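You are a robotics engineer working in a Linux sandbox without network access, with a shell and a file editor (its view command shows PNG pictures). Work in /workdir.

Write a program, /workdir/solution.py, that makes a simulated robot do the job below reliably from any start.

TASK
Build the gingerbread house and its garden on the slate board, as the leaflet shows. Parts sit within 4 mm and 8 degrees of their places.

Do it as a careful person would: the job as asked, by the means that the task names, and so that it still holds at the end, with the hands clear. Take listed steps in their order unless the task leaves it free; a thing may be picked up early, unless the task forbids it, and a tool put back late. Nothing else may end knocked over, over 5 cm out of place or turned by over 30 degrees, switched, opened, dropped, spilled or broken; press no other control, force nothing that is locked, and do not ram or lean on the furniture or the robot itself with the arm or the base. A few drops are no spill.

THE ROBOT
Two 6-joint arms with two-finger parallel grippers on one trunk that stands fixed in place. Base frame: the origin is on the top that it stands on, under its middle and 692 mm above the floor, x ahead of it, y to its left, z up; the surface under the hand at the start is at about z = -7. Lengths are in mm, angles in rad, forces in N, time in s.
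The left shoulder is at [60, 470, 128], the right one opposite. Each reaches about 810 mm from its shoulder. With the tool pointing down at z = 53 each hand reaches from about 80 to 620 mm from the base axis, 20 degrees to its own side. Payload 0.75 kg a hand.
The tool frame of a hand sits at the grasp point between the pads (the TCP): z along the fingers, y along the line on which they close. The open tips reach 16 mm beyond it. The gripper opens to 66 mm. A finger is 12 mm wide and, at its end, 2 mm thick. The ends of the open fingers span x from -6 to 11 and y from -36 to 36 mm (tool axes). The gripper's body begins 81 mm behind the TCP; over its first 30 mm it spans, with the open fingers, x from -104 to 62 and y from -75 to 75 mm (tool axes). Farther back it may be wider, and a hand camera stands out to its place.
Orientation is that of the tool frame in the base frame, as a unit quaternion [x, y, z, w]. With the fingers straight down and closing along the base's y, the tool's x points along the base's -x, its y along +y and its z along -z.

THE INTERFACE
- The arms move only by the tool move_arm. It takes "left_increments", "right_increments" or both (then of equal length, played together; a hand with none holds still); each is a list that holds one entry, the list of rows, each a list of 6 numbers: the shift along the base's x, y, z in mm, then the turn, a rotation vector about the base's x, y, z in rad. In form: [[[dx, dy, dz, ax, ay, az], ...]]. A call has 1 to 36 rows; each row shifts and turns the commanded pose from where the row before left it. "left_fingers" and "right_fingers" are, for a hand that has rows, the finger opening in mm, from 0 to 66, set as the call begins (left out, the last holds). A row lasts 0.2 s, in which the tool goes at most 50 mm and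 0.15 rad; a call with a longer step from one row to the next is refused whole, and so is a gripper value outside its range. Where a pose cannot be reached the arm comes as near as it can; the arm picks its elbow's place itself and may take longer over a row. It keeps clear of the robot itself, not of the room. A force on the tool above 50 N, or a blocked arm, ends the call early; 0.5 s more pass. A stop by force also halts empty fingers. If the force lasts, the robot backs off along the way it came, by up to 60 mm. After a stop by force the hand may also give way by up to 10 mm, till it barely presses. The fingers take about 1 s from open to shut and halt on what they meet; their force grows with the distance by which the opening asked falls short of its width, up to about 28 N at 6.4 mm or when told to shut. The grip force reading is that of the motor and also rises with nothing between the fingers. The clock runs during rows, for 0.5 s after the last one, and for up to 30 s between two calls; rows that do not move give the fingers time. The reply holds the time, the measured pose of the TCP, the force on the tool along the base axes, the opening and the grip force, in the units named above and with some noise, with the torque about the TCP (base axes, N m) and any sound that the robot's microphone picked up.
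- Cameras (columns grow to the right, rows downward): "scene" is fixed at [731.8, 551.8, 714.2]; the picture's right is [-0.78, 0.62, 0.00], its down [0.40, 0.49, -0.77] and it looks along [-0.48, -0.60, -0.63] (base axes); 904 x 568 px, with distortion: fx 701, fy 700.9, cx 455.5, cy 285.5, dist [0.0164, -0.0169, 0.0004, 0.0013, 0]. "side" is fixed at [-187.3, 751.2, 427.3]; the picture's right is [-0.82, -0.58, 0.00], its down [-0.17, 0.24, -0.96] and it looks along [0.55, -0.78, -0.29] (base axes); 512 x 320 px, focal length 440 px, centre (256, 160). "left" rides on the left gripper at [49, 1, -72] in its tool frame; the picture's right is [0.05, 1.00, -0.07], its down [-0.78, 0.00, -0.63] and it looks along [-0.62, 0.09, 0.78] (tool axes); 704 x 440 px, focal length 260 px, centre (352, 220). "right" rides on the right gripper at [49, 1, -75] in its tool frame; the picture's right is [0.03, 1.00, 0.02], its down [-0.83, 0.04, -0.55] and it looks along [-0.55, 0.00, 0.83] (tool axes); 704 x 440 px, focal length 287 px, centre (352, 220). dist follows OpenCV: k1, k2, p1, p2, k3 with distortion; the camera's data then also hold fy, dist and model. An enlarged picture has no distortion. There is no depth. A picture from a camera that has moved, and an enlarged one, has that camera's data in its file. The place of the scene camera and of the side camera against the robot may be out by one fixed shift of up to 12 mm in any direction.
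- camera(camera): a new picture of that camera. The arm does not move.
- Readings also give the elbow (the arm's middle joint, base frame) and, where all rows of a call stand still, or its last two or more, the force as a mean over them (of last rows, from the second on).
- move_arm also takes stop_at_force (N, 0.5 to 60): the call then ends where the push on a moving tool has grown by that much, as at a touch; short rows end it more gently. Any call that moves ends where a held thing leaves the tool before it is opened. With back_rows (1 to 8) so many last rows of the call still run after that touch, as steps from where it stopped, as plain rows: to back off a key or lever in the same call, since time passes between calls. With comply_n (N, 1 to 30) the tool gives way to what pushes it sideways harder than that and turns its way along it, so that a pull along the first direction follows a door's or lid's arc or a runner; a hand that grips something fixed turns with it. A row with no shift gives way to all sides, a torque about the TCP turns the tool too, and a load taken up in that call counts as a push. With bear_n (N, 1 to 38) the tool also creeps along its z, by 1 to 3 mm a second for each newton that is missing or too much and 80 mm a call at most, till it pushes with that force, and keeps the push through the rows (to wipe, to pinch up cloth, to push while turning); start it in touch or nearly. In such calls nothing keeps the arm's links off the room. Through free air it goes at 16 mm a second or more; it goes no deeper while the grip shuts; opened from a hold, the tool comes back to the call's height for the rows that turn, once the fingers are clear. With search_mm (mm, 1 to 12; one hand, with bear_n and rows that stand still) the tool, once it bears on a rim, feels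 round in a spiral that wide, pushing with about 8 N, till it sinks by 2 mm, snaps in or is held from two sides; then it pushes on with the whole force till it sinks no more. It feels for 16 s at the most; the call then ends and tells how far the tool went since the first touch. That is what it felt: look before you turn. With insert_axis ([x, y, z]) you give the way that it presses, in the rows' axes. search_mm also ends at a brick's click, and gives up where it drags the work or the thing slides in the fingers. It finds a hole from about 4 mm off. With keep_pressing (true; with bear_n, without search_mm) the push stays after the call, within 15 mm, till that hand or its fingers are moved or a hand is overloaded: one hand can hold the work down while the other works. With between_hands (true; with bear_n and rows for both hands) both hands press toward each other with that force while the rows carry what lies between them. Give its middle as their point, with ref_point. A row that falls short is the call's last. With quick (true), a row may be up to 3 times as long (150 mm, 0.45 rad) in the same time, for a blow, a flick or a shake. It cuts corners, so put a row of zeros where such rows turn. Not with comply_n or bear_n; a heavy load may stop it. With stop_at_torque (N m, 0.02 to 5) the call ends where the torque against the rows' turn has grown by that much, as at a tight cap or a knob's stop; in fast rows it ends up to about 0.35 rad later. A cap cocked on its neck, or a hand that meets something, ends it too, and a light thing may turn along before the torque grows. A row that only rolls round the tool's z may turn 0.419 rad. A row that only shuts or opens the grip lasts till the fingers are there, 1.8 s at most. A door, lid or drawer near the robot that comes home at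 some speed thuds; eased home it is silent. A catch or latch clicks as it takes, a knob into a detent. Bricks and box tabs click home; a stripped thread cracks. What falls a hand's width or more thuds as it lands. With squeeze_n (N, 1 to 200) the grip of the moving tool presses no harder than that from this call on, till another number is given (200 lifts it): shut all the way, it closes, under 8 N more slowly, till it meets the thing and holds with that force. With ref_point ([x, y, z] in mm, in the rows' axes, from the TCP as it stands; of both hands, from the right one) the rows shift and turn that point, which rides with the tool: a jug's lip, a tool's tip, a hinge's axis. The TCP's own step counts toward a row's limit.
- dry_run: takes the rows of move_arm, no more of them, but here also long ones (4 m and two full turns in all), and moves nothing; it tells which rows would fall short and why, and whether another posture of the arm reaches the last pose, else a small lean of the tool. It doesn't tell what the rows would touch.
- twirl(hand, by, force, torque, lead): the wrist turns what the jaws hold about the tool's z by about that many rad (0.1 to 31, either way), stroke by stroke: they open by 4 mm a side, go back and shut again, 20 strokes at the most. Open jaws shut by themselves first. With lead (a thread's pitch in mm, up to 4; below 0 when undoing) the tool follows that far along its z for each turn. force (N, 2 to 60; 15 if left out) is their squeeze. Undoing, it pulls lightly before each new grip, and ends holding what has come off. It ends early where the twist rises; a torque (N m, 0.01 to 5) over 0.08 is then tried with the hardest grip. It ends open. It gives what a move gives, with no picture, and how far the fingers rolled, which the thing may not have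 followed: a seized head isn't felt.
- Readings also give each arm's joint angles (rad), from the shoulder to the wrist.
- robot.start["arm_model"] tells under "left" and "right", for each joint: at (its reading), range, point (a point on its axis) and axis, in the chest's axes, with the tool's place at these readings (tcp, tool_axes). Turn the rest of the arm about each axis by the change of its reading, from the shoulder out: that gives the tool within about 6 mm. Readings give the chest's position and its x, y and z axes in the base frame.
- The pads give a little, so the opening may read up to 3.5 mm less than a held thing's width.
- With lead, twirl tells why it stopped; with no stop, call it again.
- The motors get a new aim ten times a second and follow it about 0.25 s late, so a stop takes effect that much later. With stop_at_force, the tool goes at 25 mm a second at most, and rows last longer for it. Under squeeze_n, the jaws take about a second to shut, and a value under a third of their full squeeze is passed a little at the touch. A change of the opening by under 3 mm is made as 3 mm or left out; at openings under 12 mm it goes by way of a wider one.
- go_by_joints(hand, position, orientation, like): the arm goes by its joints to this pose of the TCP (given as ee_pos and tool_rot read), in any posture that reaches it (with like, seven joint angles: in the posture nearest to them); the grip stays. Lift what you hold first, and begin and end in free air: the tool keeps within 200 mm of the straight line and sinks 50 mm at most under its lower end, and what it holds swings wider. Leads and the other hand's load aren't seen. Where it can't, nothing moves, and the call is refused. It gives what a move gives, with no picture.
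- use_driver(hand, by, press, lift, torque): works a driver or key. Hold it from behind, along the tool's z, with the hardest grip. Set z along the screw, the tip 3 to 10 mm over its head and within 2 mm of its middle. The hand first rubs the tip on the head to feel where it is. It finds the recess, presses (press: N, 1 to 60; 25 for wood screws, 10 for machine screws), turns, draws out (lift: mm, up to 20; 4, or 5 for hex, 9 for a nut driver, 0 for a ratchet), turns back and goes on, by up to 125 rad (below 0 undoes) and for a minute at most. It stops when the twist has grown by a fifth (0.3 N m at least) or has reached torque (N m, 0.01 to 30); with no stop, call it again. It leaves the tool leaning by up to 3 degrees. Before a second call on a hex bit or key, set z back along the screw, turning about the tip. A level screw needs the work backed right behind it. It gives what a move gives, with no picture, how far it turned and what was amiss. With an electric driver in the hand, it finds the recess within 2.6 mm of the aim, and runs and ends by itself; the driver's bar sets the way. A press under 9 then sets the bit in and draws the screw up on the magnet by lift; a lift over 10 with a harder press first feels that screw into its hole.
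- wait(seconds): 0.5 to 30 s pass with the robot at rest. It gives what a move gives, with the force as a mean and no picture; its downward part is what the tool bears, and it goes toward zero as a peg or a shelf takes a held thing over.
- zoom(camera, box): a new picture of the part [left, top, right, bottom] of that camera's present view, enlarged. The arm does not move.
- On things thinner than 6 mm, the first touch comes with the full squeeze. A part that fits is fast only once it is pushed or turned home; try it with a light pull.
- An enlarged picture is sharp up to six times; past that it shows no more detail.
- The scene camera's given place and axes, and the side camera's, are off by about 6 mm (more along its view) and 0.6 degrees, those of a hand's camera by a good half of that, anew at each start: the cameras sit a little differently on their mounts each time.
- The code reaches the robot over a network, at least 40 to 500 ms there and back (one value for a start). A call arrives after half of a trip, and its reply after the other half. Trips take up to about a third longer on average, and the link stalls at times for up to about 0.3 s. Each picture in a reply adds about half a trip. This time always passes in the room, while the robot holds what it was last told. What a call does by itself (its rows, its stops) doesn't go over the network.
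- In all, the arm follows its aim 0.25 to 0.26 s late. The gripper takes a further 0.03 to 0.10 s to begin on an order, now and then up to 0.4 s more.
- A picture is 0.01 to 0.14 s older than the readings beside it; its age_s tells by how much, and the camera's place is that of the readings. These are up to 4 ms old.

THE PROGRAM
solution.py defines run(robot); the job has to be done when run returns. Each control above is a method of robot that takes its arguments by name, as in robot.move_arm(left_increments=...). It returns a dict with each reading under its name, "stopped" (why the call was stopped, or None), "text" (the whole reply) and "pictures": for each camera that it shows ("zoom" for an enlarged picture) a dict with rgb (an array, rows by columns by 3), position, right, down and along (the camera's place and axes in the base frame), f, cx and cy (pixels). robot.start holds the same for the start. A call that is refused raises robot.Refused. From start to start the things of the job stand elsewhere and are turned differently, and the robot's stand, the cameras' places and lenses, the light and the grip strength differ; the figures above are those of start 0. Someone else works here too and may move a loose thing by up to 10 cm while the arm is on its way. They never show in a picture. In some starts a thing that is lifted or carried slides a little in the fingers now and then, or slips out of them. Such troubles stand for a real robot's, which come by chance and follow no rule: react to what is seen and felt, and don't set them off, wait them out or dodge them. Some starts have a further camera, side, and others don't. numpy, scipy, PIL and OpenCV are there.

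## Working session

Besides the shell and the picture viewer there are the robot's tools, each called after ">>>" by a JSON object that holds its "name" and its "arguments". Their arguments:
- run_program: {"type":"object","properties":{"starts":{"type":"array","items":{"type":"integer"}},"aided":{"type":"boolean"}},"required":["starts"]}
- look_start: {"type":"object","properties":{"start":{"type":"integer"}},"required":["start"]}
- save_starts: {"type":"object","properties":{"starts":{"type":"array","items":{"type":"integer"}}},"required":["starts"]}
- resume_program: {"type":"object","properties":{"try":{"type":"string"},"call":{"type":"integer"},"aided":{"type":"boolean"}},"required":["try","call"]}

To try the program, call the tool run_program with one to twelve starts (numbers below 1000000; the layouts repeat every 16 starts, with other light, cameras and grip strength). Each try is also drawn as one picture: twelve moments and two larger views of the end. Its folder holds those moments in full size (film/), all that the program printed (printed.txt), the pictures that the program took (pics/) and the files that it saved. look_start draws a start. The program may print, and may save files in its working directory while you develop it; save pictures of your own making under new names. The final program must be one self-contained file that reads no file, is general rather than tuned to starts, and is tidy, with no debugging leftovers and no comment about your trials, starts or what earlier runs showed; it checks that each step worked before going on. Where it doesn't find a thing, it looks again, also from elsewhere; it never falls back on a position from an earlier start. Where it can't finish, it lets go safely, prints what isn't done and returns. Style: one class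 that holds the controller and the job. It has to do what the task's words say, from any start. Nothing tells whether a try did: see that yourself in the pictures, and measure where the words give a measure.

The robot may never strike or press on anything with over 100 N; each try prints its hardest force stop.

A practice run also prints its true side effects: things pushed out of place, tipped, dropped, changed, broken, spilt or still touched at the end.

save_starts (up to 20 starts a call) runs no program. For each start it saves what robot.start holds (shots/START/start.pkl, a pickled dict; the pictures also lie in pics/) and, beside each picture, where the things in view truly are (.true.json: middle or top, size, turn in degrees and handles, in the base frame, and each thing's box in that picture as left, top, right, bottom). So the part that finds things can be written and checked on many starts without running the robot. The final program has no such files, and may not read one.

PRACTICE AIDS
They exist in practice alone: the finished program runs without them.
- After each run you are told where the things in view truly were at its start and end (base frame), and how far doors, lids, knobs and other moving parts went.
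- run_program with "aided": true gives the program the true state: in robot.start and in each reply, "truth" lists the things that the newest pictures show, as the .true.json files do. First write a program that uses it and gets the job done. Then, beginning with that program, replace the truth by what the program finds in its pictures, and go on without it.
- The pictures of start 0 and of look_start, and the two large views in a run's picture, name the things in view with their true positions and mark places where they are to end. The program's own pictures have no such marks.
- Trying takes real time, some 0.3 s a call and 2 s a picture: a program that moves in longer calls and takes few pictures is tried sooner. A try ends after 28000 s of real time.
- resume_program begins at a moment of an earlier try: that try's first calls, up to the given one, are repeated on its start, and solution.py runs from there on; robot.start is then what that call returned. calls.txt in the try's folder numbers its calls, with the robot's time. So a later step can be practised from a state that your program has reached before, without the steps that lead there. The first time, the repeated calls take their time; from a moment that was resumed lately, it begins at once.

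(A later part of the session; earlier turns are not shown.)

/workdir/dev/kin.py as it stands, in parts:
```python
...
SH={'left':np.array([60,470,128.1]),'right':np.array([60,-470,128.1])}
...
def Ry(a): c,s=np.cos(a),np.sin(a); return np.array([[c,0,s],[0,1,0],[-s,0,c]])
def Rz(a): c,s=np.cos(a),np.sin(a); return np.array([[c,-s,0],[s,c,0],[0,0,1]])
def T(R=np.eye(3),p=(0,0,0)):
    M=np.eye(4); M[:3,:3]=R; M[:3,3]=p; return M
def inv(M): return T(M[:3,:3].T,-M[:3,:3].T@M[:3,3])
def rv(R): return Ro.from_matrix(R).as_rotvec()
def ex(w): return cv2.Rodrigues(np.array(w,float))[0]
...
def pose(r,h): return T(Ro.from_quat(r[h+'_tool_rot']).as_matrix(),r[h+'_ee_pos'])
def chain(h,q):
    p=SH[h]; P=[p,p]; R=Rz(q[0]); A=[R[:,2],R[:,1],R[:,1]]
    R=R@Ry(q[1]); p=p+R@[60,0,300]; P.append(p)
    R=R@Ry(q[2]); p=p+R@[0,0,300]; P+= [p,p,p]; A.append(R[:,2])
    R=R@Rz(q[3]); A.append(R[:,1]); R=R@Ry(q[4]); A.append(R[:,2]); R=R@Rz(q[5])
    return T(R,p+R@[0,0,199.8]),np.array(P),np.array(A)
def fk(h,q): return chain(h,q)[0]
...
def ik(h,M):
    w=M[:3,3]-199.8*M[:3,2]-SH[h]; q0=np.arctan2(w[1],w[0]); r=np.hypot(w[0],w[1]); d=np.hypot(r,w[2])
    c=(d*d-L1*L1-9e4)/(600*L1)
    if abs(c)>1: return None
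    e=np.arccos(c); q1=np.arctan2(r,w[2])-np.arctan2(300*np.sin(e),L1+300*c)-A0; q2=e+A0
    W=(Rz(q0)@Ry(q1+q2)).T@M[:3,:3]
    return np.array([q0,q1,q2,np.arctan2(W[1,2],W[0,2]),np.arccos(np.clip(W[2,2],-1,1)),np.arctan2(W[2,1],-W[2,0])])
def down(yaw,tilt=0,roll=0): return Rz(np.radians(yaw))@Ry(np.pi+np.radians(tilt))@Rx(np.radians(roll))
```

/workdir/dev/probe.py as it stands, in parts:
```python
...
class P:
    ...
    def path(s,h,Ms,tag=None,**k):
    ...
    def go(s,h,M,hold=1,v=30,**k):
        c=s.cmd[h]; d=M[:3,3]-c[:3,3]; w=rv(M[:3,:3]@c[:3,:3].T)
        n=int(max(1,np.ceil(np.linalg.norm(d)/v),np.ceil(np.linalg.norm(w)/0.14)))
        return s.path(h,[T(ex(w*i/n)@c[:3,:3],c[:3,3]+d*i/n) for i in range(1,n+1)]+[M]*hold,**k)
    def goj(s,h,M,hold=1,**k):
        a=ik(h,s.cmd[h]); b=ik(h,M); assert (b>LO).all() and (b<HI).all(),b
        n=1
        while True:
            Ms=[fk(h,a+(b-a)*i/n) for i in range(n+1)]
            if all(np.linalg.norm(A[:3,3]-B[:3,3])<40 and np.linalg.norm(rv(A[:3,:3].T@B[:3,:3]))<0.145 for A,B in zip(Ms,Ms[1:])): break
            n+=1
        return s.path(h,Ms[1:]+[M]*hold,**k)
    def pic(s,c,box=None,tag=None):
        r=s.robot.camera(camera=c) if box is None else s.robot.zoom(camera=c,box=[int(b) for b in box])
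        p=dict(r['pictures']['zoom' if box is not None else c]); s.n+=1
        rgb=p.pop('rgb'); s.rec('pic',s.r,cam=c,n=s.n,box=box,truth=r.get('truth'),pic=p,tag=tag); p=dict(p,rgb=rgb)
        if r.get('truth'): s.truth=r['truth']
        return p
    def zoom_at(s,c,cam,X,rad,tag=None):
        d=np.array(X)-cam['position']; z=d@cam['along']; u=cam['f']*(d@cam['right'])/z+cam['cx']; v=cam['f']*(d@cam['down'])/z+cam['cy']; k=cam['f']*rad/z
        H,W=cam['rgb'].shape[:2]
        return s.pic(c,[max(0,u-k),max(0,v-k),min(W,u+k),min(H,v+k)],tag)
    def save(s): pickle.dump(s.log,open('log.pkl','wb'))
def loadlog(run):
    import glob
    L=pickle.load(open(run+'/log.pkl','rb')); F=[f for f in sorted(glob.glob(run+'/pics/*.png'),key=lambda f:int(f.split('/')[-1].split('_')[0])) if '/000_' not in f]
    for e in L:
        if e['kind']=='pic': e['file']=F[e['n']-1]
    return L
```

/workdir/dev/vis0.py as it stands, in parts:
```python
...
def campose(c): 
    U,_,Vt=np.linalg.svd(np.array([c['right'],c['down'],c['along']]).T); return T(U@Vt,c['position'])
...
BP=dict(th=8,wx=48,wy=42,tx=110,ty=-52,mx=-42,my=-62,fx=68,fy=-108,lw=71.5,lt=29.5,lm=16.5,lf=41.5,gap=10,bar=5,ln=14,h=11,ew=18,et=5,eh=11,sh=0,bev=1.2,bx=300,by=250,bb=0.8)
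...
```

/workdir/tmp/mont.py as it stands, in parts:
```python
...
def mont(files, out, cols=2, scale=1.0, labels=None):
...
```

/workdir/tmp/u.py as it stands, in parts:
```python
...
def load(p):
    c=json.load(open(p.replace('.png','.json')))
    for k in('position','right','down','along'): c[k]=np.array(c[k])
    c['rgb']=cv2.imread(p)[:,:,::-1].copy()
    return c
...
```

View /workdir/tmp/a.png

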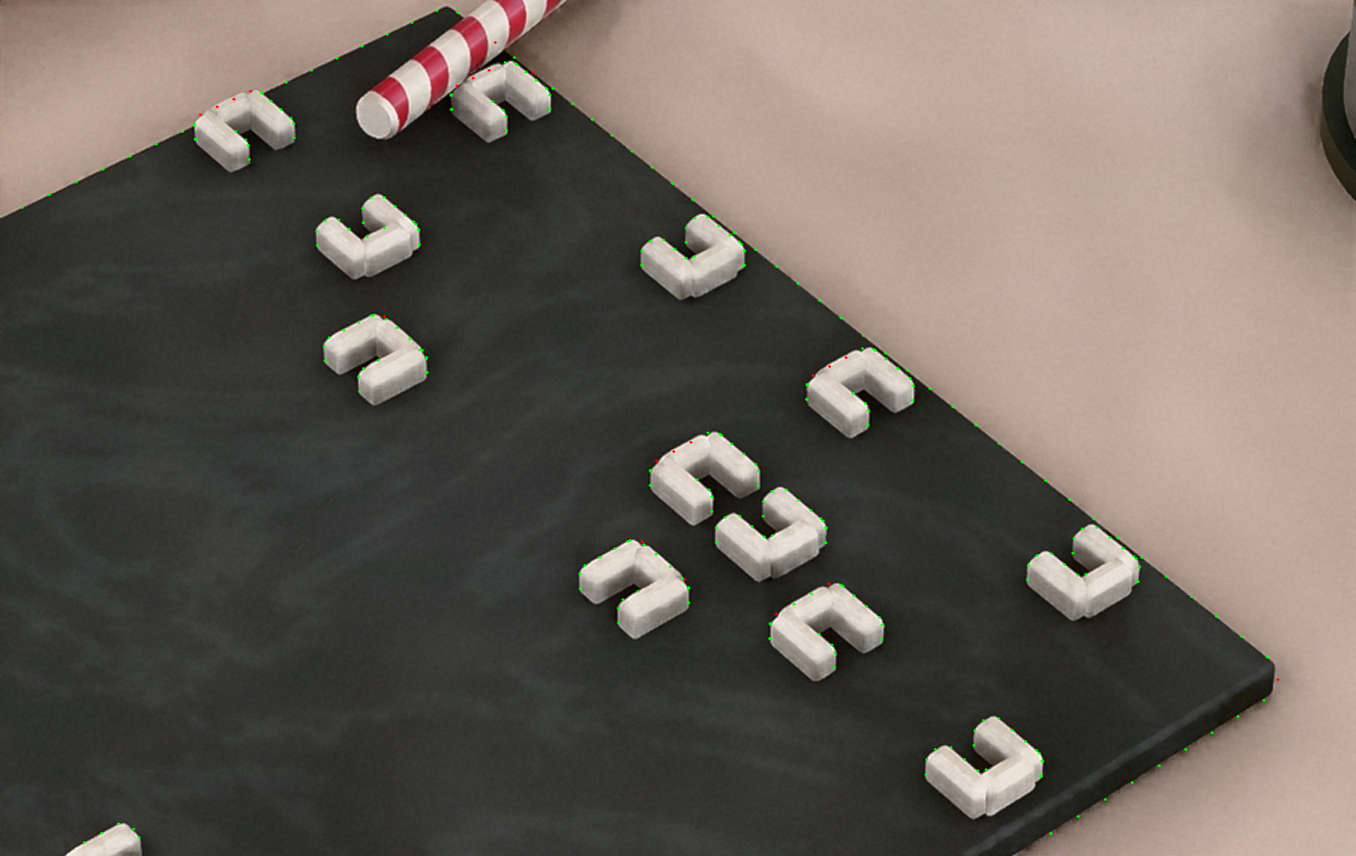

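```bash
cd /workdir; sed -i 's/^BP=dict(.*/BP=dict(th=8.3,wx=48,wy=40,tx=110,ty=-52,mx=-42,my=-62,fx=68,fy=-108,lw=70.4,lt=28.4,lm=14.4,lf=40.4,gap=6.9,bar=6.6,ln=16.9,h=9,ew=19.9,et=5.8,eh=9.2,sh=5.7,bev=2.5,bx=299.3,by=249.3,bb=0.5)/' dev/vis0.py; python3 tmp/pnp.py runs/005_start6 runs/005_start11 >/dev/null; cat > tmp/cal.py <<'E'
import sys; sys.path[:0]=['dev','tmp']
from probe import *; from vis0 import *
from scipy.optimize import least_squares
np.set_printoptions(precision=1,suppress=True,linewidth=200)
O=pickle.load(open('tmp/pnp.pkl','rb'))
def grav(h,q):
    M,P,A=chain(h,q); z=np.array([0,0,-9.81e-3])
    pts=[((P[1]+P[2])/2,2,.8),((P[2]+P[3])/2,3,.75),(M[:3,3]+M[:3,:3]@[-12,0,-110],6,.9)]
    return np.array([[m*A[j]@np.cross(p-P[j],z)*(j<n) for j in range(6)] for p,n,m in pts]).sum(0)
def tw(x): return T(ex(x[3:]/1000),x[:3])
def lg(M): return np.r_[M[:3,3],rv(M[:3,:3])*1000]
for run in('runs/005_start6','runs/005_start11'):
  for h in SH:
    D=[o for o in O if o['run']==run and o['e']['cam']==h]
    Q=[ik(h,pose(o['e']['r'],h)) for o in D]; G=[grav(h,q) for q in Q]
    Mt=inv(pose(D[0]['e']['r'],h))@campose(D[0]['c'])
    Cs=[]
    for o in D: C=o['C'].copy(); C[:3,3]*=o['s']; Cs.append(C)
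    cal=[i for i,o in enumerate(D) if o['e']['tag']=='cal']
    def err(x,i): return lg(inv(fk(h,Q[i]+(x[:6]+x[6:12]*G[i])/1000)@tw(x[12:18])@Mt)@D[0]['B']@tw(x[18:24])@Cs[i])
    pr=np.r_[[30]*6,.1,3,3,20,20,20,10,10,10,100,100,100,1,1,2,1,1,10]
    f=lambda x:np.r_[np.concatenate([err(x,i)/[.5,.5,.5,2,2,2] for i in cal]),x/pr]
    o=least_squares(f,np.zeros(24)); x=o.x
    print(run,h,'off',x[:6],'sag',x[6:12],'tool',x[12:18],'B',x[18:]); E=np.array([err(x,i) for i in range(len(D))]); print(' rms',E[cal].std(0),'steps',E[len(cal):].std(0))
    if h=='left' and '11' in run:
        print(E[cal])
        i0=len(cal); Tt=lambda i:D[0]['B']@tw(x[18:24])@Cs[i]@inv(tw(x[12:18])@Mt)
        for i in range(i0,len(D)):
            print((ik(h,D[i]['e']['cmd'][h])-ik(h,D[i0]['e']['cmd'][h]))[:3]*1000,(Q[i]-Q[i0])*1000,(ik(h,Tt(i))-ik(h,Tt(i0))-Q[i]+Q[i0])*1000, (Tt(i)-Tt(i0)-fk(h,Q[i])+fk(h,Q[i0]))[:3,3],(campose(D[i]['c'])@inv(Mt)-fk(h,Q[i]))[:3,3])
E
python3 tmp/cal.py
```

```text
runs/005_start6 left off [ 13.3  -4.    1.1 -25.8  16.4  -1.6] sag [-0.  -0.  -0.4  0.  -6.5  1.3] tool [ -4.2   0.8   2.4  -1.   -3.2 -18.1] B [-0.3 -0.3  1.6  1.1  0.6  9.5]
 rms [0.2 0.3 0.2 1.3 1.  0.9] steps [0.2 0.2 0.2 1.7 1.  1. ]
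runs/005_start6 right off [-22.6 -15.1   6.2  88.4 -13.4  -3.1] sag [-0.   0.1 -2.4 -1.4 -3.8 -0.9] tool [ -1.5   1.7   3.5  -4.5  -5.7 -34.3] B [-3.7  1.5  4.1  3.4 -3.2  3.6]
 rms [0.5 0.6 0.6 2.1 1.4 1.5] steps [0.3 0.2 0.2 1.1 1.  1. ]
runs/005_start11 left off [-0.4 11.4 -1.9 40.5 34.3  0.8] sag [-0.  -0.6 -0.2  3.1 -0.2 -1.5] tool [-3.2  1.8  6.3 -5.2 -2.6  9.1] B [-3.7 -2.7 -2.8  1.3 -0.7 15.7]
 rms [0.3 0.3 0.3 1.3 1.  1.2] steps [0.2 0.3 0.2 0.9 1.  1. ]
[[ 0.1 -0.4  0.3 -0.1 -0.7  1.1]
 [-0.1  0.3 -0.2  0.8  0.8 -0.5]
 [ 0.2 -0.6  0.2 -1.7 -0.5  0.9]
 [ 0.   0.   0.4 -0.5  0.6  0.3]
 [-0.4  0.2  0.2  0.   1.7  1.2]
 [ 0.2 -0.2 -0.1 -3.1 -1.1 -2.4]
 [ 0.4  0.4  0.2  2.4 -0.5 -0.8]
 [ 0.3  0.1 -0.1  1.3 -0.5  0.5]
 [ 0.2  0.5 -0.   1.7 -1.4 -1.5]
 [ 0.4 -0.2  0.2  0.3 -1.4  0.1]
 [-0.2 -0.2 -0.  -1.5  1.4 -0.6]
 [-0.3  0.1  0.3  1.   0.2  2.5]
 [ 0.1  0.3 -0.1  0.5  0.1  0.9]
 [-0.4  0.2 -0.2 -0.1  0.5 -0.2]
 [ 0.5 -0.1 -0.6  0.1 -0.9 -1.3]
 [-0.8 -0.5 -0.5 -1.2  1.6 -0.1]]
[0. 0. 0.] [0. 0. 0. 0. 0. 0.] [0. 0. 0. 0. 0. 0.] [0. 0. 0.] [ 0.   0.1 -0. ]
[1.5 4.  3. ] [-0.3  1.5 -0.6  6.4  0.8  3. ] [ 0.4 -0.6  0.5 -0.2 -0.7  0.5] [0.1 0.  0.2] [0.2 0.  0.2]
[3. 8. 6.] [-0.6  7.7  1.9  8.7  7.6  8.5] [ 0.8  3.3 -4.2 -2.5  3.4  1.1] [-0.  -0.1 -0.3] [ 0.1  0.2 -0.7]
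[ 4.5 12.   9. ] [-0.2 13.9 -3.9 13.1 15.1  7.5] [ 0.4 -0.7  1.5 -1.7 -1.7  1.7] [-0.1 -0.1  0.1] [-0.2  0.1 -0. ]
[ 6. 16. 12.] [ 3.1 15.5  4.9 11.1 12.5 10.8] [-0.5  0.2 -1.   0.8  0.7  0.2] [-0.1 -0.1  0.5] [-0.   0.1  0.3]
[ 7.5 20.  15. ] [ 3.4 21.7  0.7 16.5 18.5 18.2] [ 0.2 -1.7  2.2  0.  -1.9  1.5] [0.  0.  0.6] [0.2 0.3 0.3]
[ 9. 24. 18.] [ 5.1 26.5  7.8 18.8 21.9 20.1] [-0.1  2.2 -4.2 -0.2  3.2  0.1] [-0.1 -0.3  0.6] [ 0.2  0.2 -0. ]
[10.5 28.  21. ] [ 9.  28.3 16.8 17.5 21.8 22.2] [-1.   4.7 -8.8  1.6  6.5  0.8] [-0.1 -0.5  0.7] [ 0.2 -0.2 -0.3]
[12. 32. 24.] [ 8.6 32.8 14.1 25.  27.2 23.5] [-0.4  3.2 -6.2 -0.1  4.2 -0.6] [-0.2 -0.5  0.8] [ 0.2 -0.  -0. ]
[10.5 28.  21. ] [ 8.7 33.8 14.8 22.6 29.  21.7] [-0.3  3.5 -7.2  0.1  5.2  1.4] [-0.1 -0.5  1. ] [0.2 0.1 0.1]
[ 9. 24. 18.] [ 6.9 34.7 10.9 23.3 30.3 19.9] [-0.1  2.6 -5.9 -0.5  2.8  2.6] [-0.  -0.7  1. ] [ 0.1 -0.6  0.4]
[ 7.5 20.  15. ] [ 7.2 34.9  5.7 16.6 23.8 21.4] [-0.2  0.9 -2.3  0.   1.7  1.3] [-0.1 -0.2  0.7] [ 0.1 -0.   0.3]
[ 6. 16. 12.] [ 6.3 34.8  5.7 16.6 23.6 22.2] [-0.2  1.3 -3.  -0.1  1.8  0.5] [-0.1 -0.3  0.7] [0.1 0.  0.4]
[ 4.5 12.   9. ] [ 3.1 33.   1.  15.8 21.1 10.6] [ 0.5  2.3 -4.  -1.1  2.5  0.8] [ 0.1 -0.3  0.4] [-0.1 -0.1  0. ]
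[3. 8. 6.] [-0.3 33.7 -2.1 17.2 20.2  7.3] [ 1.1  1.8 -4.5 -2.6  2.4  1.4] [ 0.1 -0.4  0.7] [0.2 0.1 0.3]
[1.5 4.  3. ] [ 0.8 33.6 -8.4  8.2 11.1  6.6] [-0.3  1.3 -2.   0.6  1.1  2.1] [-0.  -0.1  0.2] [ 0.1 -0.3  0.1]
[ 0.  0. -0.] [-0.9 34.5 -8.7  8.   3.2  6.6] [-0.2  0.8 -1.   0.4  0.7  1. ] [-0.1 -0.   0.1] [ 0.1  0.1 -0.1]
[-1.5 -4.  -3. ] [ -1.5  34.2 -14.1   0.3   6.3   8.1] [ 0.3  0.1  0.7 -0.6 -1.1 -0.9] [ 0.  -0.  -0.1] [-0. -0. -0.]
[-3. -8. -6.] [ -1.6  32.8 -19.9  -2.9   2.2  -0.6] [ 0.5  1.1 -1.4 -1.9  1.   0.9] [-0.1 -0.  -0.1] [-0.2 -0.2  0. ]
[ -4.5 -12.   -9. ] [ -3.6  31.3 -21.6  -4.4  -0.2  -2.7] [ 0.5  1.4 -2.7 -1.6  1.8  1.8] [ 0.  -0.1  0. ] [-0.  -0.2  0.3]
[ -6. -16. -12.] [ -5.4  31.1 -27.3  -7.4  -1.1  -3.2] [ 0.5 -0.1  1.2 -1.3 -0.2  1.8] [-0.1  0.2 -0.4] [-0.2  0.1 -0.1]
[ -7.5 -20.  -15. ] [ -8.3  31.4 -37.8  -9.7   0.7  -6.4] [ 1.7 -1.6  3.2 -2.7 -2.7  2. ] [ 0.3  0.3 -0.3] [ 0.2 -0.   0.7]
[ -9. -24. -18.] [ -8.3  18.5 -27.6 -14.4 -11.7 -10.5] [ 0.2  0.   0.4 -1.  -0.5  1.8] [-0.  -0.  -0.5] [-0.2 -0.1  0.1]
[ -7.5 -20.  -15. ] [ -9.   18.9 -28.5 -14.3 -11.2  -8.5] [ 0.4 -0.   0.5 -1.2 -0.5 -0.2] [ 0.   0.1 -0.4] [0.  0.  0.1]
[ -6. -16. -12.] [ -8.4  18.9 -22.7 -16.  -10.8  -9.6] [-0.1 -0.2  1.4  0.6 -0.5  1.1] [ 0.1  0.2 -0.6] [ 0.2  0.2 -0.3]
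[ -4.5 -12.   -9. ] [ -9.3  19.1 -20.4  -5.5 -11.1  -9.7] [ 1.1  0.4 -0.4 -1.8  1.   1.2] [ 0.2  0.2 -0.2] [0.2 0.1 0.1]
[-3. -8. -6.] [ -8.7  19.1 -17.6  -6.   -9.5  -9. ] [ 0.5  0.4 -0.3  0.   0.4  0.3] [ 0.3  0.1 -0.3] [ 0.4 -0.   0. ]
[-1.5 -4.  -3. ] [ -7.1  20.1 -18.   -1.9  -0.4  -1.7] [ 0.5  0.1  0.  -0.2  0.4  1.1] [ 0.2  0.2 -0.1] [0.1 0.2 0. ]
[ 0.  0. -0.] [ -6.2  19.5 -11.8   2.1  -1.   -2.1] [ 0.5  1.1 -1.9 -0.3  1.5  1.7] [0.2 0.  0. ] [0.3 0.1 0.1]
[1.5 4.  3. ] [-1.4 21.4 -7.   3.6  2.4  2.9] [ 0.3 -0.5  0.7  0.5 -0.5  0.3] [0.2 0.1 0.2] [0.3 0.2 0. ]
[3. 8. 6.] [-0.3 21.1 -2.3  7.3 11.9  9.9] [ 0.1 -0.2  0.4 -1.4  0.1  1.8] [-0.3 -0.   0.2] [0.1 0.  0. ]
[ 4.5 12.   9. ] [ 0.7 19.8  2.4 10.9 10.7 11.1] [ 0.4  1.3 -2.4 -0.8  2.   1. ] [ 0.  -0.1  0.3] [ 0.1 -0.   0.1]
[ 6. 16. 12.] [ 0.9 20.   8.7 15.3 12.  10. ] [ 0.2  2.2 -4.3 -0.4  2.8  1.8] [ 0.1 -0.3  0.5] [ 0.1 -0.2 -0.2]
[ 7.5 20.  15. ] [ 2.6 21.9  6.  16.3 15.6 11.8] [ 0.2  0.2 -0.6 -0.9 -0.   0.8] [-0.1 -0.2  0.4] [0.3 0.2 0.1]
[ 9. 24. 18.] [ 4.6 22.2 12.1 17.2 13.8 22.2] [ 0.6  1.2 -1.8 -1.4  2.   1.2] [-0.   0.   0.4] [ 0.1  0.3 -0.1]
[10.5 28.  21. ] [ 5.4 28.3 17.2 25.4 19.6 22. ] [-0.4  3.1 -6.1 -0.1  4.8  1.1] [-0.2 -0.4  0.8] [-0.   0.1  0. ]
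[12. 32. 24.] [ 7.6 29.3 18.  24.4 23.9 24.1] [-0.6  3.7 -7.1  0.9  4.9  0.3] [-0.  -0.5  0.8] [0.1 0.1 0. ]
[12. 32. 24.] [ 8.7 30.2 18.2 21.6 23.6 23.3] [-0.8  5.1 -9.6  1.5  6.9  2. ] [-0.  -0.6  0.8] [ 0.2 -0.3  0.2]
[12. 32. 24.] [ 7.5 32.1 10.1 23.1 23.6 23.9] [ 0.1  3.  -5.9 -1.   4.5  1.7] [-0.1 -0.3  0.8] [0.2 0.  0.1]
[12. 32. 24.] [ 9.  28.  20.8 21.1 20.5 23.6] [-0.4  3.7 -6.7  0.7  4.1  2.6] [ 0.  -0.5  0.7] [ 0.4 -0.2 -0. ]
[12. 32. 24.] [ 7.9 30.6 14.2 26.6 23.1 24.5] [-0.8  1.5 -3.5  0.2  3.3 -0.7] [-0.4 -0.3  1. ] [-0.2  0.1  0.2]
[12. 32. 24.] [14.1 67.3 21.8 28.9 31.4 33.6] [-0.2  5.3 -9.5 -0.5  6.4  1.7] [-0.1 -0.7  1. ] [ 0.1 -0.1 -0.1]
[12. 32. 24.] [12.8 74.  13.9 28.1 37.  32.3] [ 0.6  4.  -7.3 -1.4  4.2  1.6] [ 0.1 -0.6  1. ] [ 0.  -0.  -0.1]
[12. 32. 24.] [12.5 75.7  8.6 28.8 36.3 34.9] [ 0.3  2.7 -6.2 -2.   4.5  1.1] [-0.2 -0.5  1.4] [-0.2  0.2  0.6]
[12. 32. 24.] [10.9 72.7 22.2 26.8 31.9 33.1] [-0.   5.3 -9.8  0.4  6.4 -0.3] [ 0.2 -0.7  1.1] [ 0.3 -0.   0.2]
runs/005_start11 right off [ 11.8  -3.5   3.2 -18.7 -17.3  -0.2] sag [ 0.   0.1 -0.1  4.2  2.   1.5] tool [ 2.5  2.7 -2.5  3.6  3.6 -2.7] B [-0.5  0.5  1.2  0.7 -0.6 14.4]
 rms [0.3 0.3 0.2 1.1 1.2 1. ] steps [0.1 0.2 0.1 1.  0.6 0.8]
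```

```bash
cd /workdir
cat > tmp/cal2.py <<'E'
import sys; sys.path[:0]=['dev','tmp']
from probe import *; from vis0 import *
from scipy.optimize import least_squares
np.set_printoptions(precision=2,suppress=True,linewidth=200)
O=pickle.load(open('tmp/pnp.pkl','rb'))
def grav(h,q):
    M,P,A=chain(h,q); z=np.array([0,0,-9.81e-3])
    pts=[((P[1]+P[2])/2,2,.8),((P[2]+P[3])/2,3,.75),(M[:3,3]+M[:3,:3]@[-12,0,-110],6,.9)]
    return np.array([[m*A[j]@np.cross(p-P[j],z)*(j<n) for j in range(6)] for p,n,m in pts]).sum(0)
def tw(x): return T(ex(x[3:]/1000),x[:3])
def lg(M): return np.r_[M[:3,3],rv(M[:3,:3])*1000]
res={}
for run in('runs/005_start6','runs/005_start11'):
  D=[o for o in O if o['run']==run and o['e']['tag']=='cal']
  for o in D:
    h=o['h']=o['e']['cam']; o['q']=ik(h,pose(o['e']['r'],h)); o['G']=grav(h,o['q']); o['Mt']=inv(pose(o['e']['r'],h))@campose(o['c'])
  for name,pa in(('plain',np.r_[[40]*6,[.01]*6,4,4,4,6,6,6,[.01]*6]),('sag',np.r_[[40]*6,.01,3,3,20,20,20,4,4,4,6,6,6,[.01]*6]),('base',np.r_[[40]*6,.01,3,3,20,20,20,4,4,4,6,6,6,5,5,5,10,10,.01])):
    def err(x,o):
        a=x[5:29] if o['h']=='left' else x[29:]; C=o['C'].copy(); C[:3,3]*=o['s']*(1+x[4]/1000); S=T(p=SH[o['h']])
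        return lg(inv(S@tw(a[18:])@inv(S)@fk(o['h'],o['q']+(a[:6]+a[6:12]*o['G'])/1000)@o['Mt']@tw(a[12:18]))@o['B']@tw(np.r_[x[:3],0,0,x[3]])@C)
    pr=np.r_[5,5,5,20,10,pa,pa]
    r=least_squares(lambda x:np.r_[np.concatenate([err(x*pr,o)/[.3,.3,.3,1.2,1.2,1.2] for o in D]),x],np.zeros(53)); x=r.x*pr
    print(run,name,round(r.cost),'B',x[:5]); print(x[5:].reshape(2,24).round(1))
    for h in SH: print('  rms',np.std([err(x,o) for o in D if o['h']==h],0))
    res[run,name]=x
pickle.dump(res,open('tmp/cal2.pkl','wb'))
E
python3 tmp/cal2.py
```

```text
runs/005_start6 plain 327 B [-3.4  -0.84  7.19  8.22  9.08]
[[ 15.7 -15.2   4.3 -27.3  22.2 -18.1   0.    0.   -0.   -0.   -0.    0.    0.7   3.2   0.   -2.    2.1   1.1   0.    0.    0.   -0.    0.    0. ]
 [-21.5 -19.2  -1.7  92.2  -9.7 -39.1  -0.    0.   -0.   -0.   -0.    0.    1.2  -0.6   0.4  -7.2   5.1   1.9  -0.   -0.   -0.    0.    0.   -0. ]]
  rms [0.51 0.53 0.63 1.34 1.18 1.6 ]
  rms [0.68 0.86 0.61 2.07 1.41 2.28]
runs/005_start6 sag 274 B [-3.56 -1.5   7.86  8.43 10.22]
[[ 14.5 -21.6  31.  -27.3  23.1 -19.3  -0.    0.6  -7.    1.   -0.4  50.5   0.7   3.3  -0.3  -1.7   1.9   1.1   0.    0.    0.   -0.    0.    0. ]
 [-20.  -17.6  45.7  91.9  -9.8 -37.9   0.   -0.3 -12.4  -1.6   1.   16.4   1.3  -0.3  -0.3  -7.4   5.3   2.1  -0.   -0.   -0.    0.    0.   -0. ]]
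  rms [0.51 0.51 0.37 1.07 1.19 1.54]
  rms [0.54 0.8  0.54 1.97 1.54 1.95]
runs/005_start6 base 75 B [-2.18  0.69  1.68  9.09  7.65]
[[ 13.3  -6.   -1.8 -23.7  17.8 -20.7   0.    0.2  -0.   -0.5  -1.8   4.5   0.7   2.3   2.1  -2.1   1.4   0.5   0.6   1.7  -1.   -1.7   3.1   0. ]
 [-19.5  -7.2 -16.2  80.8 -13.9 -38.9  -0.   -0.    1.5  -3.9  -3.7   1.1   1.3  -1.1   2.6  -7.3   5.3   2.   -1.2  -3.9  -0.7   4.2  11.1  -0. ]]
  rms [0.17 0.29 0.17 0.83 0.58 0.34]
  rms [0.36 0.38 0.27 1.14 1.15 0.72]
runs/005_start11 plain 145 B [-3.82 -2.65 -2.13 20.68  9.35]
[[ -0.3   7.9  -4.   41.3  36.5   5.6  -0.   -0.    0.    0.    0.    0.    0.8  -0.6   3.7  -3.7   2.5   2.2   0.   -0.    0.    0.    0.   -0. ]
 [ 19.4   3.8  -0.1 -17.8 -23.   -0.4  -0.   -0.    0.    0.    0.   -0.    3.3  -0.7  -4.9   2.2  -1.3  -1.2  -0.    0.   -0.   -0.    0.    0. ]]
  rms [0.38 0.41 0.31 1.75 1.35 0.69]
  rms [0.51 0.4  0.34 1.4  1.02 1.34]
runs/005_start11 sag 127 B [-3.97 -2.44 -2.64 20.88  8.14]
[[  0.1   9.6   2.9  41.1  35.8   6.3  -0.   -0.3  -1.7   5.4   5.4  12.6   0.7  -0.9   4.6  -3.4   2.3   1.9   0.   -0.    0.    0.    0.    0. ]
 [ 19.1   4.5 -24.8 -17.8 -23.   -0.8  -0.    0.    6.4   2.7  -1.4 -16.5   3.2  -0.9  -4.3   2.1  -1.4  -1.4  -0.    0.   -0.    0.    0.    0. ]]
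  rms [0.37 0.39 0.26 1.33 1.05 0.8 ]
  rms [0.49 0.36 0.3  1.14 1.23 1.39]
runs/005_start11 base 58 B [-1.74 -1.11 -0.02 15.38  3.73]
[[ -1.4  -0.7   7.7  42.5  35.4  10.   -0.   -0.3  -1.9   0.5   0.3   0.2   0.8  -0.5   4.9  -3.4   2.9   2.5   2.   -3.2   1.6   6.1   5.   -0. ]
 [ 12.3  -5.4  -2.6 -19.2 -17.6  -2.2  -0.    0.4   1.3   4.3   2.    6.2   3.   -0.6  -4.3   2.   -1.6  -1.5  -1.2   1.3  -1.5   1.6   0.8   0. ]]
  rms [0.3  0.25 0.22 0.96 0.79 0.59]
  rms [0.25 0.28 0.15 0.92 0.85 0.59]
```

```bash
cd /workdir; cat > solution.py <<'E'
import sys; sys.path.insert(0,'/workdir/dev')
from probe import *
X=pickle.load(open('/workdir/tmp/cal2.pkl','rb'))['runs/005_start11','base']
def tw(x): return T(ex(x[3:]/1000),x[:3])
def reading(h,M):
    a=X[5:29] if h=='left' else X[29:]; S=T(p=SH[h])
    return fk(h,ik(h,inv(S@tw(a[18:])@inv(S))@M)-(a[:6]+a[6:12]*[0,5,3.7,0,0,0])/1000)
def run(robot):
    p=P(robot)
    for h in SH: p.cmd[h][:3,:3]=down(0)
    try: job(p)
    finally: p.save()
def servo(p,h,M,n=4,tag='servo'):
    G=reading(h,M)
    for i in range(n):
        A=pose(p.r,h); e=G[:3,3]-A[:3,3]; w=rv(G[:3,:3]@A[:3,:3].T)
        p.go(h,T(ex(w*.7)@p.cmd[h][:3,:3],p.cmd[h][:3,3]+e*.8),hold=0,tag=tag)
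def up(M,z): return T(p=[0,0,z])@M
def job(p):
    tr=p.truth
    p.go('right',T(down(0),[280,-330,280])); p.go('left',T(down(0),[280,330,280]))
    sc=p.pic('scene')
    for name,k,h in(('fence',1,'right'),('toadstool',0,'right'),('lower tree half',0,'right'),('upper tree half',0,'right'),('side wall',0,'left'),('roof panel',0,'left'),('gable',1,'left')):
        t=[t for t in tr if t['name']=='gingerbread '+name][k]; s=1 if h=='left' else -1
        if name=='side wall': p.goj('right',T(down(0),[280,-330,280]))
        yaw=t['yaw']%180-(180 if h=='left' else 0)
        G=T(down(yaw),[t['centre'][0],t['centre'][1],t['foot_top_z'][1]-(8 if name in('gable','lower tree half') else 0)])
        p.goj(h,reading(h,up(G,110)),f=26); p.go(h,reading(h,up(G,30))); servo(p,h,up(G,25))
        p.go(h,up(p.cmd[h],-25),v=8); servo(p,h,G,2); C=p.cmd[h].copy(); p.pic(h,tag='pre '+name)
        p.go(h,C,hold=3,f=0); print(name,p.r[h+'_finger_gap'],p.r[h+'_grip_force']); p.pic(h,tag='grip '+name)
        p.go(h,up(C,40),v=10); p.go(h,up(C,160))
        for a,ro in((0,30),(40,10)):
            M=T(down(-90*s+a,0,-ro*s),[330,-30,250]); p.goj(h,reading(h,M))
            p.zoom_at('scene',sc,(M@[0,0,t['size'][2]/2-15,1])[:3],max(t['size'])*.5+25,tag='show '+name)
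        p.pic(h,tag='held '+name); print(p.r[h+'_finger_gap'],p.r[h+'_grip_force'])
        p.goj(h,up(C,160)); p.go(h,up(C,25)); servo(p,h,up(G,20)); p.go(h,up(p.cmd[h],-20),v=5); p.go(h,p.cmd[h],hold=3,f=26); p.go(h,up(C,130))
    h='left'
    for a,f in((0,66),(-90,66),(-180,7),(0,7),(0,0)):
        M=T(Ry(-0.45)@down(a+8),[300,60,220]); p.goj(h,reading(h,M),f=f,hold=4)
        p.zoom_at('scene',sc,(M@[0,0,-90,1])[:3],140,tag='hand'); p.zoom_at('scene',sc,(M@[0,0,-30,1])[:3],60,tag='fingers'); p.pic(h,tag='own')
    p.goj(h,T(down(-60),[300,0,150]),f=66)
    B=T(Rz(np.radians(-99.5)),[279,-49,8.5])
    for yaw,tilt,z in((-10,-20,20),(-100,25,28)):
        M=T(down(yaw,tilt),(B@[-47,100,z,1])[:3]); p.goj(h,reading(h,up(M,60))); p.go(h,reading(h,up(M,15))); servo(p,h,up(M,10),2); c=p.pic(h); p.zoom_at(h,c,(B@[-47,105,5,1])[:3],22,tag='clip'); p.go(h,reading(h,up(M,80)))
E
```

```text
(no output)
```

>>> {"name": "run_program", "arguments": {"starts": [11], "aided": true}}

```text
start 11: the program crashed; ended at 153 s after 132 calls; force stops 0; side effects: ginger tree broken; ginger wall is still touched; picture: runs/006_start11/film.png
truly, at the start (base frame, mm): slate board middle [279.0, -49.0, 9.0], turned -100.0 degrees; gingerbread side wall middle [185.0, 270.0, 53.0], turned 85.0 degrees; gingerbread side wall middle [227.0, 266.0, 53.0], turned 85.0 degrees; gingerbread gable middle [353.0, 255.0, 80.0], turned 85.0 degrees; gingerbread gable middle [395.0, 251.0, 80.0], turned 85.0 degrees; gingerbread lower tree half middle [386.0, -337.0, 55.0], turned 77.0 degrees; gingerbread lower tree half middle [349.0, -328.0, 55.0], turned 76.0 degrees; gingerbread upper tree half middle [424.0, -347.0, 55.0], turned 76.0 degrees; gingerbread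 upper tree half middle [311.0, -318.0, 55.0], turned 76.0 degrees; gingerbread fence middle [197.0, -289.0, 33.0], turned 76.0 degrees; gingerbread fence middle [235.0, -299.0, 33.0], turned 76.0 degrees; gingerbread toadstool middle [273.0, -309.0, 36.0], turned 76.0 degrees; gingerbread roof panel middle [269.0, 262.0, 57.0], turned 85.0 degrees; gingerbread roof panel middle [311.0, 259.0, 57.0], turned 85.0 degrees; candy stick middle [395.0, -460.0, 6.0], turned -63.0 degrees; narrow biscuit rack middle [311.0, -318.0, 14.0], turned -104.0 degrees
truly, at the end (base frame, mm): slate board middle [279.0, -49.0, 9.0], turned -100.0 degrees; gingerbread side wall middle [344.0, -27.0, 219.0], turned 90.0 degrees; gingerbread side wall middle [228.0, 266.0, 53.0], turned 85.0 degrees; gingerbread gable middle [353.0, 255.0, 80.0], turned 85.0 degrees; gingerbread gable middle [395.0, 251.0, 80.0], turned 85.0 degrees; gingerbread lower tree half middle [373.0, -337.0, 53.0], turned 76.0 degrees; gingerbread lower tree half middle [345.0, -327.0, 55.0], turned 76.0 degrees; gingerbread upper tree half middle [397.0, -339.0, 53.0], turned 76.0 degrees; gingerbread upper tree half middle [307.0, -318.0, 55.0], turned 76.0 degrees; gingerbread fence middle [193.0, -289.0, 33.0], turned 76.0 degrees; gingerbread fence middle [231.0, -298.0, 33.0], turned 76.0 degrees; gingerbread toadstool middle [271.0, -307.0, 36.0], turned 76.0 degrees; gingerbread roof panel middle [270.0, 262.0, 57.0], turned 85.0 degrees; gingerbread roof panel middle [311.0, 259.0, 57.0], turned 85.0 degrees; candy stick middle [395.0, -460.0, 6.0], turned -63.0 degrees; narrow biscuit rack middle [307.0, -318.0, 14.0], turned -104.0 degrees
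fence 4.4 27.2
4.2 27.2
toadstool 4.1 26.9
3.7 27.2
lower tree half 4.2 26.5
3.9 26.7
upper tree half 3.9 27.3
3.6 27.2
side wall 4.4 27.0
Traceback (most recent call last):
  File "solution.py", line 11, in run
    try: job(p)
         ~~~^^^
  File "solution.py", line 33, in job
    M=T(down(-90*s+a,0,-ro*s),[330,-30,250]); p.goj(h,reading(h,M))
                                                      ~~~~~~~^^^^^
  File "solution.py", line 7, in reading
    return fk(h,ik(h,inv(S@tw(a[18:])@inv(S))@M)-(a[:6]+a[6:12]*[0,5,3.7,0,0,0])/1000)
                ~~~~~~~~~~~~~~~~~~~~~~~~~~~~~~~~^~~~~~~~~~~~~~~~~~~~~~~~~~~~~~~~~~~~~
TypeError: unsupported operand type(s) for -: 'NoneType' and 'float'
```

```bash
cd /workdir; python3 - <<'E'
import sys; sys.path[:0]=['dev','tmp']
from probe import *; from mont import mont
np.set_printoptions(precision=1,suppress=True,linewidth=200)
L=loadlog('runs/006_start11')
on=False
for e in L:
    if e['kind']=='pic':
        if 'toad' in str(e['tag']) and 'held' in e['tag']: on=True
        if on: print(e['tag'],e['file'][-14:],[(t['name'][12:17],t['centre'],t['tilt']) for t in e['truth'] if 'tree' in t['name']])
    elif e['kind']=='move' and on and e['hand']=='right':
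        h=e['hand']; r=e['r']; M=pose(r,h); print('  ',r['t'],e['tag'],M[:3,3],(M-e['cmd'][h])[:3,3],r[h+'_ft_force'],r[h+'_wrist_torque'],r[h+'_finger_gap'],[l for l in r['text'].split('\n') if 'sound' in l or 'heard' in l])
mont([e['file'] for e in L if e['kind']=='pic' and str(e['tag']).startswith(('show','held'))],'tmp/a.png',3,0.7)
E
```

```text
held toadstool /058_right.png [('lower', [385.0, -337.0, 55.0], 0), ('lower', [347.0, -328.0, 55.0], 0), ('upper', [422.0, -347.0, 55.0], 0), ('upper', [309.0, -318.0, 55.0], 0)]
   58.5 None [ 273.3 -311.2  213.6] [2.1 1.1 1.8] [8.5, 6.4, 5.0] [-0.26, 0.2, 0.03] 3.7 []
   60.3 None [ 271.5 -311.7   85. ] [0.3 0.6 8.2] [0.6, 0.4, 5.5] [-0.17, 0.21, 0.01] 3.7 []
   61.0 servo [ 271.5 -312.1   81. ] [-0.   0.5  8.1] [-0.2, 1.6, 5.5] [-0.19, 0.19, -0.02] 3.7 []
   61.8 servo [ 271.5 -311.8   80.1] [-0.3  0.7  7.9] [-1.8, -0.8, 5.1] [-0.14, 0.27, 0.01] 3.7 []
   62.5 servo [ 272.2 -312.2   79.8] [0.  0.5 7.5] [-0.7, 0.5, 3.9] [-0.03, 0.14, 0.0] 3.7 []
   63.2 servo [ 272.2 -312.2   79.8] [0.3 0.4 7.2] [-0.2, 1.4, 4.1] [-0.07, 0.11, 0.0] 3.7 []
   64.8 None [ 272.  -312.2   60.3] [0.1 0.4 7.7] [1.2, -0.2, 6.0] [-0.15, 0.27, -0.04] 3.7 []
   67.0 None [ 272.  -312.5   60.2] [0.1 0.1 7.6] [-3.0, -2.4, -0.6] [0.23, -0.17, 0.01] 25.8 []
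   68.7 None [ 271.6 -312.6  178.2] [ 0.4 -0.3 -3.6] [1.7, 0.6, -6.9] [0.15, -0.17, 0.03] 25.8 []
   70.2 None [ 382.4 -339.4  201.6] [-2.4  0.3  2.5] [-11.0, -3.6, -5.2] [0.15, -0.25, 0.0] 25.8 []
   71.6 None [ 385.  -339.3  125.9] [0.2 0.7 6.9] [1.5, 0.4, 5.8] [-0.08, 0.24, 0.01] 25.8 []
   72.3 servo [ 384.4 -339.7  116.9] [-0.3  1.   7.4] [1.2, 0.3, 5.2] [-0.02, 0.27, 0.02] 25.8 []
   73.1 servo [ 385.1 -339.4  114.5] [0.1 1.5 7.3] [1.2, 1.1, 5.4] [-0.01, 0.25, -0.02] 25.8 []
   73.9 servo [ 385.8 -340.8  113.5] [1.  0.7 6.6] [1.7, -0.4, 4.9] [0.0, 0.15, -0.03] 25.8 []
   74.6 servo [ 384.9 -340.6  113. ] [0.8 0.3 5.7] [2.0, 0.2, 4.0] [0.01, 0.09, 0.0] 25.8 []
   76.1 None [ 384.8 -340.1   90. ] [0.7 0.8 7.7] [0.1, -0.8, 5.3] [-0.07, 0.23, -0.05] 25.8 []
   76.9 servo [ 384.8 -340.    89.5] [0.7 1.  8. ] [0.9, 0.8, 5.3] [-0.16, 0.25, 0.04] 25.8 []
   77.6 servo [ 384.8 -340.3   88.6] [0.6 0.9 7.5] [-0.6, 1.1, 4.2] [-0.17, 0.23, 0.04] 25.8 []
pre lower tree half /081_right.png [('lower', [385.0, -337.0, 55.0], 0), ('lower', [347.0, -328.0, 55.0], 0), ('upper', [423.0, -347.0, 55.0], 0), ('upper', [309.0, -318.0, 55.0], 0)]
   79.5 None [ 385.  -340.8   87.2] [0.8 0.4 6.1] [4.1, 1.0, 6.1] [-0.08, 0.26, 0.0] 4.2 []
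grip lower tree half /083_right.png [('lower', [385.0, -337.0, 55.0], 1), ('lower', [347.0, -328.0, 55.0], 0), ('upper', [423.0, -347.0, 55.0], 0), ('upper', [309.0, -318.0, 55.0], 0)]
   81.1 None [ 381.3 -342.7  112.7] [-2.9 -1.5 -8.4] [0.7, -0.2, -7.9] [0.11, -0.28, 0.03] 4.1 []
   82.6 None [ 387.4 -340.   232. ] [ 3.2  1.2 -9.1] [0.8, -0.6, -6.7] [0.08, -0.24, 0.05] 3.9 []
   85.4 None [332.  -36.9 248.2] [-0.5 -1.4  0.6] [-6.3, -16.7, -6.4] [-0.03, 0.14, 0.03] 3.9 []
show lower tree half s/088_zoom.png [('lower', [347.0, -30.0, 222.0], 29), ('lower', [346.0, -327.0, 55.0], 0), ('upper', [422.0, -347.0, 55.0], 0), ('upper', [308.0, -318.0, 55.0], 0)]
   87.4 None [331.7 -34.4 249.6] [-0.1  0.5  0.4] [-12.5, -16.9, -11.0] [0.18, -0.17, -0.08] 3.9 []
show lower tree half s/090_zoom.png [('lower', [333.0, -26.0, 218.0], 9), ('lower', [346.0, -327.0, 55.0], 0), ('upper', [422.0, -347.0, 55.0], 0), ('upper', [308.0, -318.0, 55.0], 0)]
held lower tree half /091_right.png [('lower', [333.0, -26.0, 218.0], 9), ('lower', [346.0, -327.0, 55.0], 0), ('upper', [422.0, -347.0, 55.0], 0), ('upper', [308.0, -318.0, 55.0], 0)]
   90.1 None [ 387.9 -338.7  235.8] [ 3.7  2.5 -5.3] [11.8, 5.9, 5.1] [-0.17, 0.26, 0.03] 3.9 []
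   91.9 None [ 385.5 -340.3  113.1] [1.3 0.9 7. ] [1.0, 0.7, 5.1] [-0.17, 0.22, -0.01] 3.9 []
   92.6 servo [ 384.8 -340.2  110. ] [1.2 0.8 7.2] [0.5, 1.0, 5.3] [-0.13, 0.2, -0.02] 3.9 []
   93.3 servo [ 384.8 -340.7  109.2] [1.1 0.2 7.1] [0.6, 0.8, 5.4] [-0.17, 0.24, -0.03] 3.9 []
   94.1 servo [ 384.1 -339.6  107.8] [0.4 0.9 5.9] [-0.7, -0.8, 4.1] [-0.15, 0.2, 0.03] 3.9 []
   94.8 servo [ 384.4 -340.1  107.7] [0.1 0.8 4.8] [-2.1, 0.6, 1.4] [-0.02, -0.15, 0.04] 3.9 []
   96.4 None [ 387.7 -336.8   99.4] [ 3.4  4.1 16.5] [2.7, 3.5, 20.4] [-0.27, 0.45, 0.04] 4.1 []
   98.5 None [ 387.7 -337.    99.2] [ 3.4  3.9 16.3] [-0.4, -0.5, -0.5] [0.06, -0.02, -0.02] 25.8 []
   100.3 None [ 385.  -340.5  202.8] [ 0.8  0.7 -8.3] [-0.1, 1.4, -6.2] [0.18, -0.23, 0.01] 25.8 []
   101.2 None [ 422.1 -350.6  209.1] [-0.7 -0.7  2.1] [-12.3, -3.6, -5.2] [0.0, -0.31, -0.02] 25.8 []
   102.6 None [ 423.3 -350.3  133.7] [ 0.5 -0.1  6.7] [1.4, 0.5, 5.3] [-0.17, 0.23, -0.01] 25.8 []
   103.3 servo [ 423.2 -349.9  125.5] [0.8 0.2 7.9] [1.9, -0.1, 5.8] [-0.01, 0.25, 0.06] 25.8 []
   104.1 servo [ 423.2 -350.7  122.5] [ 1.1 -0.3  7.7] [1.5, -0.5, 5.0] [0.01, 0.26, -0.05] 25.8 []
   104.8 servo [ 422.7 -350.5  120.3] [ 0.9 -0.5  5.9] [2.1, 0.3, 5.1] [-0.02, 0.29, -0.02] 25.8 []
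   105.6 servo [ 422.7 -350.3  120.3] [ 0.8 -0.5  4.6] [-1.2, -0.8, 1.4] [0.03, 0.04, 0.0] 25.8 []
   107.1 None [ 423.4 -349.6   97.3] [1.5 0.2 6.6] [1.3, 0.8, 4.8] [-0.06, 0.28, -0.01] 25.8 []
   107.9 servo [ 423.3 -349.7   96.9] [1.8 0.7 6.5] [0.3, -0.4, 4.7] [0.02, -0.01, 0.01] 25.8 []
   108.6 servo [ 421.7 -350.5   94.6] [0.6 0.4 4.1] [4.0, 1.5, 3.9] [-0.13, 0.25, -0.03] 25.8 []
pre upper tree half /113_right.png [('lower', [374.0, -337.0, 53.0], 17), ('lower', [346.0, -327.0, 55.0], 0), ('upper', [422.0, -347.0, 55.0], 0), ('upper', [308.0, -318.0, 55.0], 0)]
   110.4 None [ 421.9 -350.9   94.1] [0.8 0.  3.6] [-0.1, 0.4, 1.2] [0.04, 0.01, -0.03] 3.9 []
grip upper tree half /116_right.png [('lower', [374.0, -337.0, 53.0], 17), ('lower', [346.0, -327.0, 55.0], 0), ('upper', [422.0, -347.0, 55.0], 1), ('upper', [308.0, -318.0, 55.0], 0)]
   112.0 None [ 419.3 -352.   119. ] [ -1.8  -1.1 -11.5] [-0.2, -0.1, -8.0] [0.08, -0.31, 0.05] 3.6 []
   113.6 None [ 424.8 -349.8  243.1] [ 3.7  1.1 -7.4] [-1.5, -1.1, -5.9] [0.09, -0.27, 0.01] 3.6 []
   116.5 None [334.3 -37.7 247.2] [ 1.8 -2.2 -0.4] [-4.2, -11.1, -4.4] [-0.15, 0.13, -0.06] 3.6 []
show upper tree half s/121_zoom.png [('lower', [373.0, -337.0, 53.0], 17), ('lower', [345.0, -327.0, 55.0], 0), ('upper', [353.0, -31.0, 215.0], 29), ('upper', [307.0, -318.0, 55.0], 0)]
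   118.6 None [332.9 -34.3 248.7] [ 1.1  0.6 -0.5] [-7.5, -11.4, -6.4] [-0.05, -0.07, -0.06] 3.6 []
show upper tree half s/123_zoom.png [('lower', [373.0, -337.0, 53.0], 17), ('lower', [345.0, -327.0, 55.0], 0), ('upper', [335.0, -25.0, 210.0], 9), ('upper', [307.0, -318.0, 55.0], 0)]
held upper tree half /124_right.png [('lower', [373.0, -337.0, 53.0], 17), ('lower', [345.0, -327.0, 55.0], 0), ('upper', [335.0, -25.0, 210.0], 9), ('upper', [307.0, -318.0, 55.0], 0)]
   121.5 None [ 426.3 -349.1  242.7] [ 5.2  1.8 -7.8] [13.6, 4.7, 5.7] [-0.15, 0.26, 0.04] 3.6 []
   123.3 None [ 422.2 -350.9  121.8] [1.1 0.  6.3] [2.2, 1.5, 5.1] [-0.15, 0.24, 0.01] 3.6 []
   124.0 servo [ 422.9 -350.6  118.4] [ 1.3 -0.2  6.8] [0.7, 1.4, 5.3] [-0.12, 0.26, -0.01] 3.6 []
   124.8 servo [ 422.4 -350.2  117. ] [ 0.8 -0.1  6.5] [1.6, 0.9, 5.0] [-0.15, 0.26, 0.03] 3.6 []
   125.5 servo [ 422.3 -350.1  116.6] [0.4 0.  6.1] [1.7, 1.5, 4.7] [-0.17, 0.3, 0.01] 3.6 []
   126.2 servo [ 422.8 -350.7  116.5] [ 0.5 -0.4  5.7] [1.2, 0.2, 4.8] [-0.02, 0.27, 0.02] 3.6 []
   127.8 None [ 425.1 -351.   107.3] [ 2.8 -0.7 16.5] [4.1, -0.1, 26.5] [-0.14, 0.64, 0.01] 3.7 []
   130.2 None [ 424.4 -350.8  107.5] [ 2.1 -0.5 16.7] [-2.7, -1.4, -0.8] [0.15, -0.21, -0.05] 25.7 []
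   131.9 None [ 423.3 -350.5  209.5] [  2.2   0.4 -11. ] [0.4, 0.0, -6.9] [0.04, -0.31, 0.01] 25.7 []
   134.5 None [ 285.8 -327.9  280.4] [5.8 2.1 0.4] [9.8, 4.4, 5.9] [0.19, -0.18, 0.09] 25.7 []
pre side wall s/148_left.png [('lower', [373.0, -337.0, 53.0], 17), ('lower', [345.0, -327.0, 55.0], 0), ('upper', [397.0, -339.0, 53.0], 43), ('upper', [307.0, -318.0, 55.0], 0)]
grip side wall s/150_left.png [('lower', [373.0, -337.0, 53.0], 17), ('lower', [345.0, -327.0, 55.0], 0), ('upper', [397.0, -339.0, 53.0], 43), ('upper', [307.0, -318.0, 55.0], 0)]
show side wall s/155_zoom.png [('lower', [373.0, -337.0, 53.0], 17), ('lower', [345.0, -327.0, 55.0], 0), ('upper', [397.0, -339.0, 53.0], 43), ('upper', [307.0, -318.0, 55.0], 0)]
```

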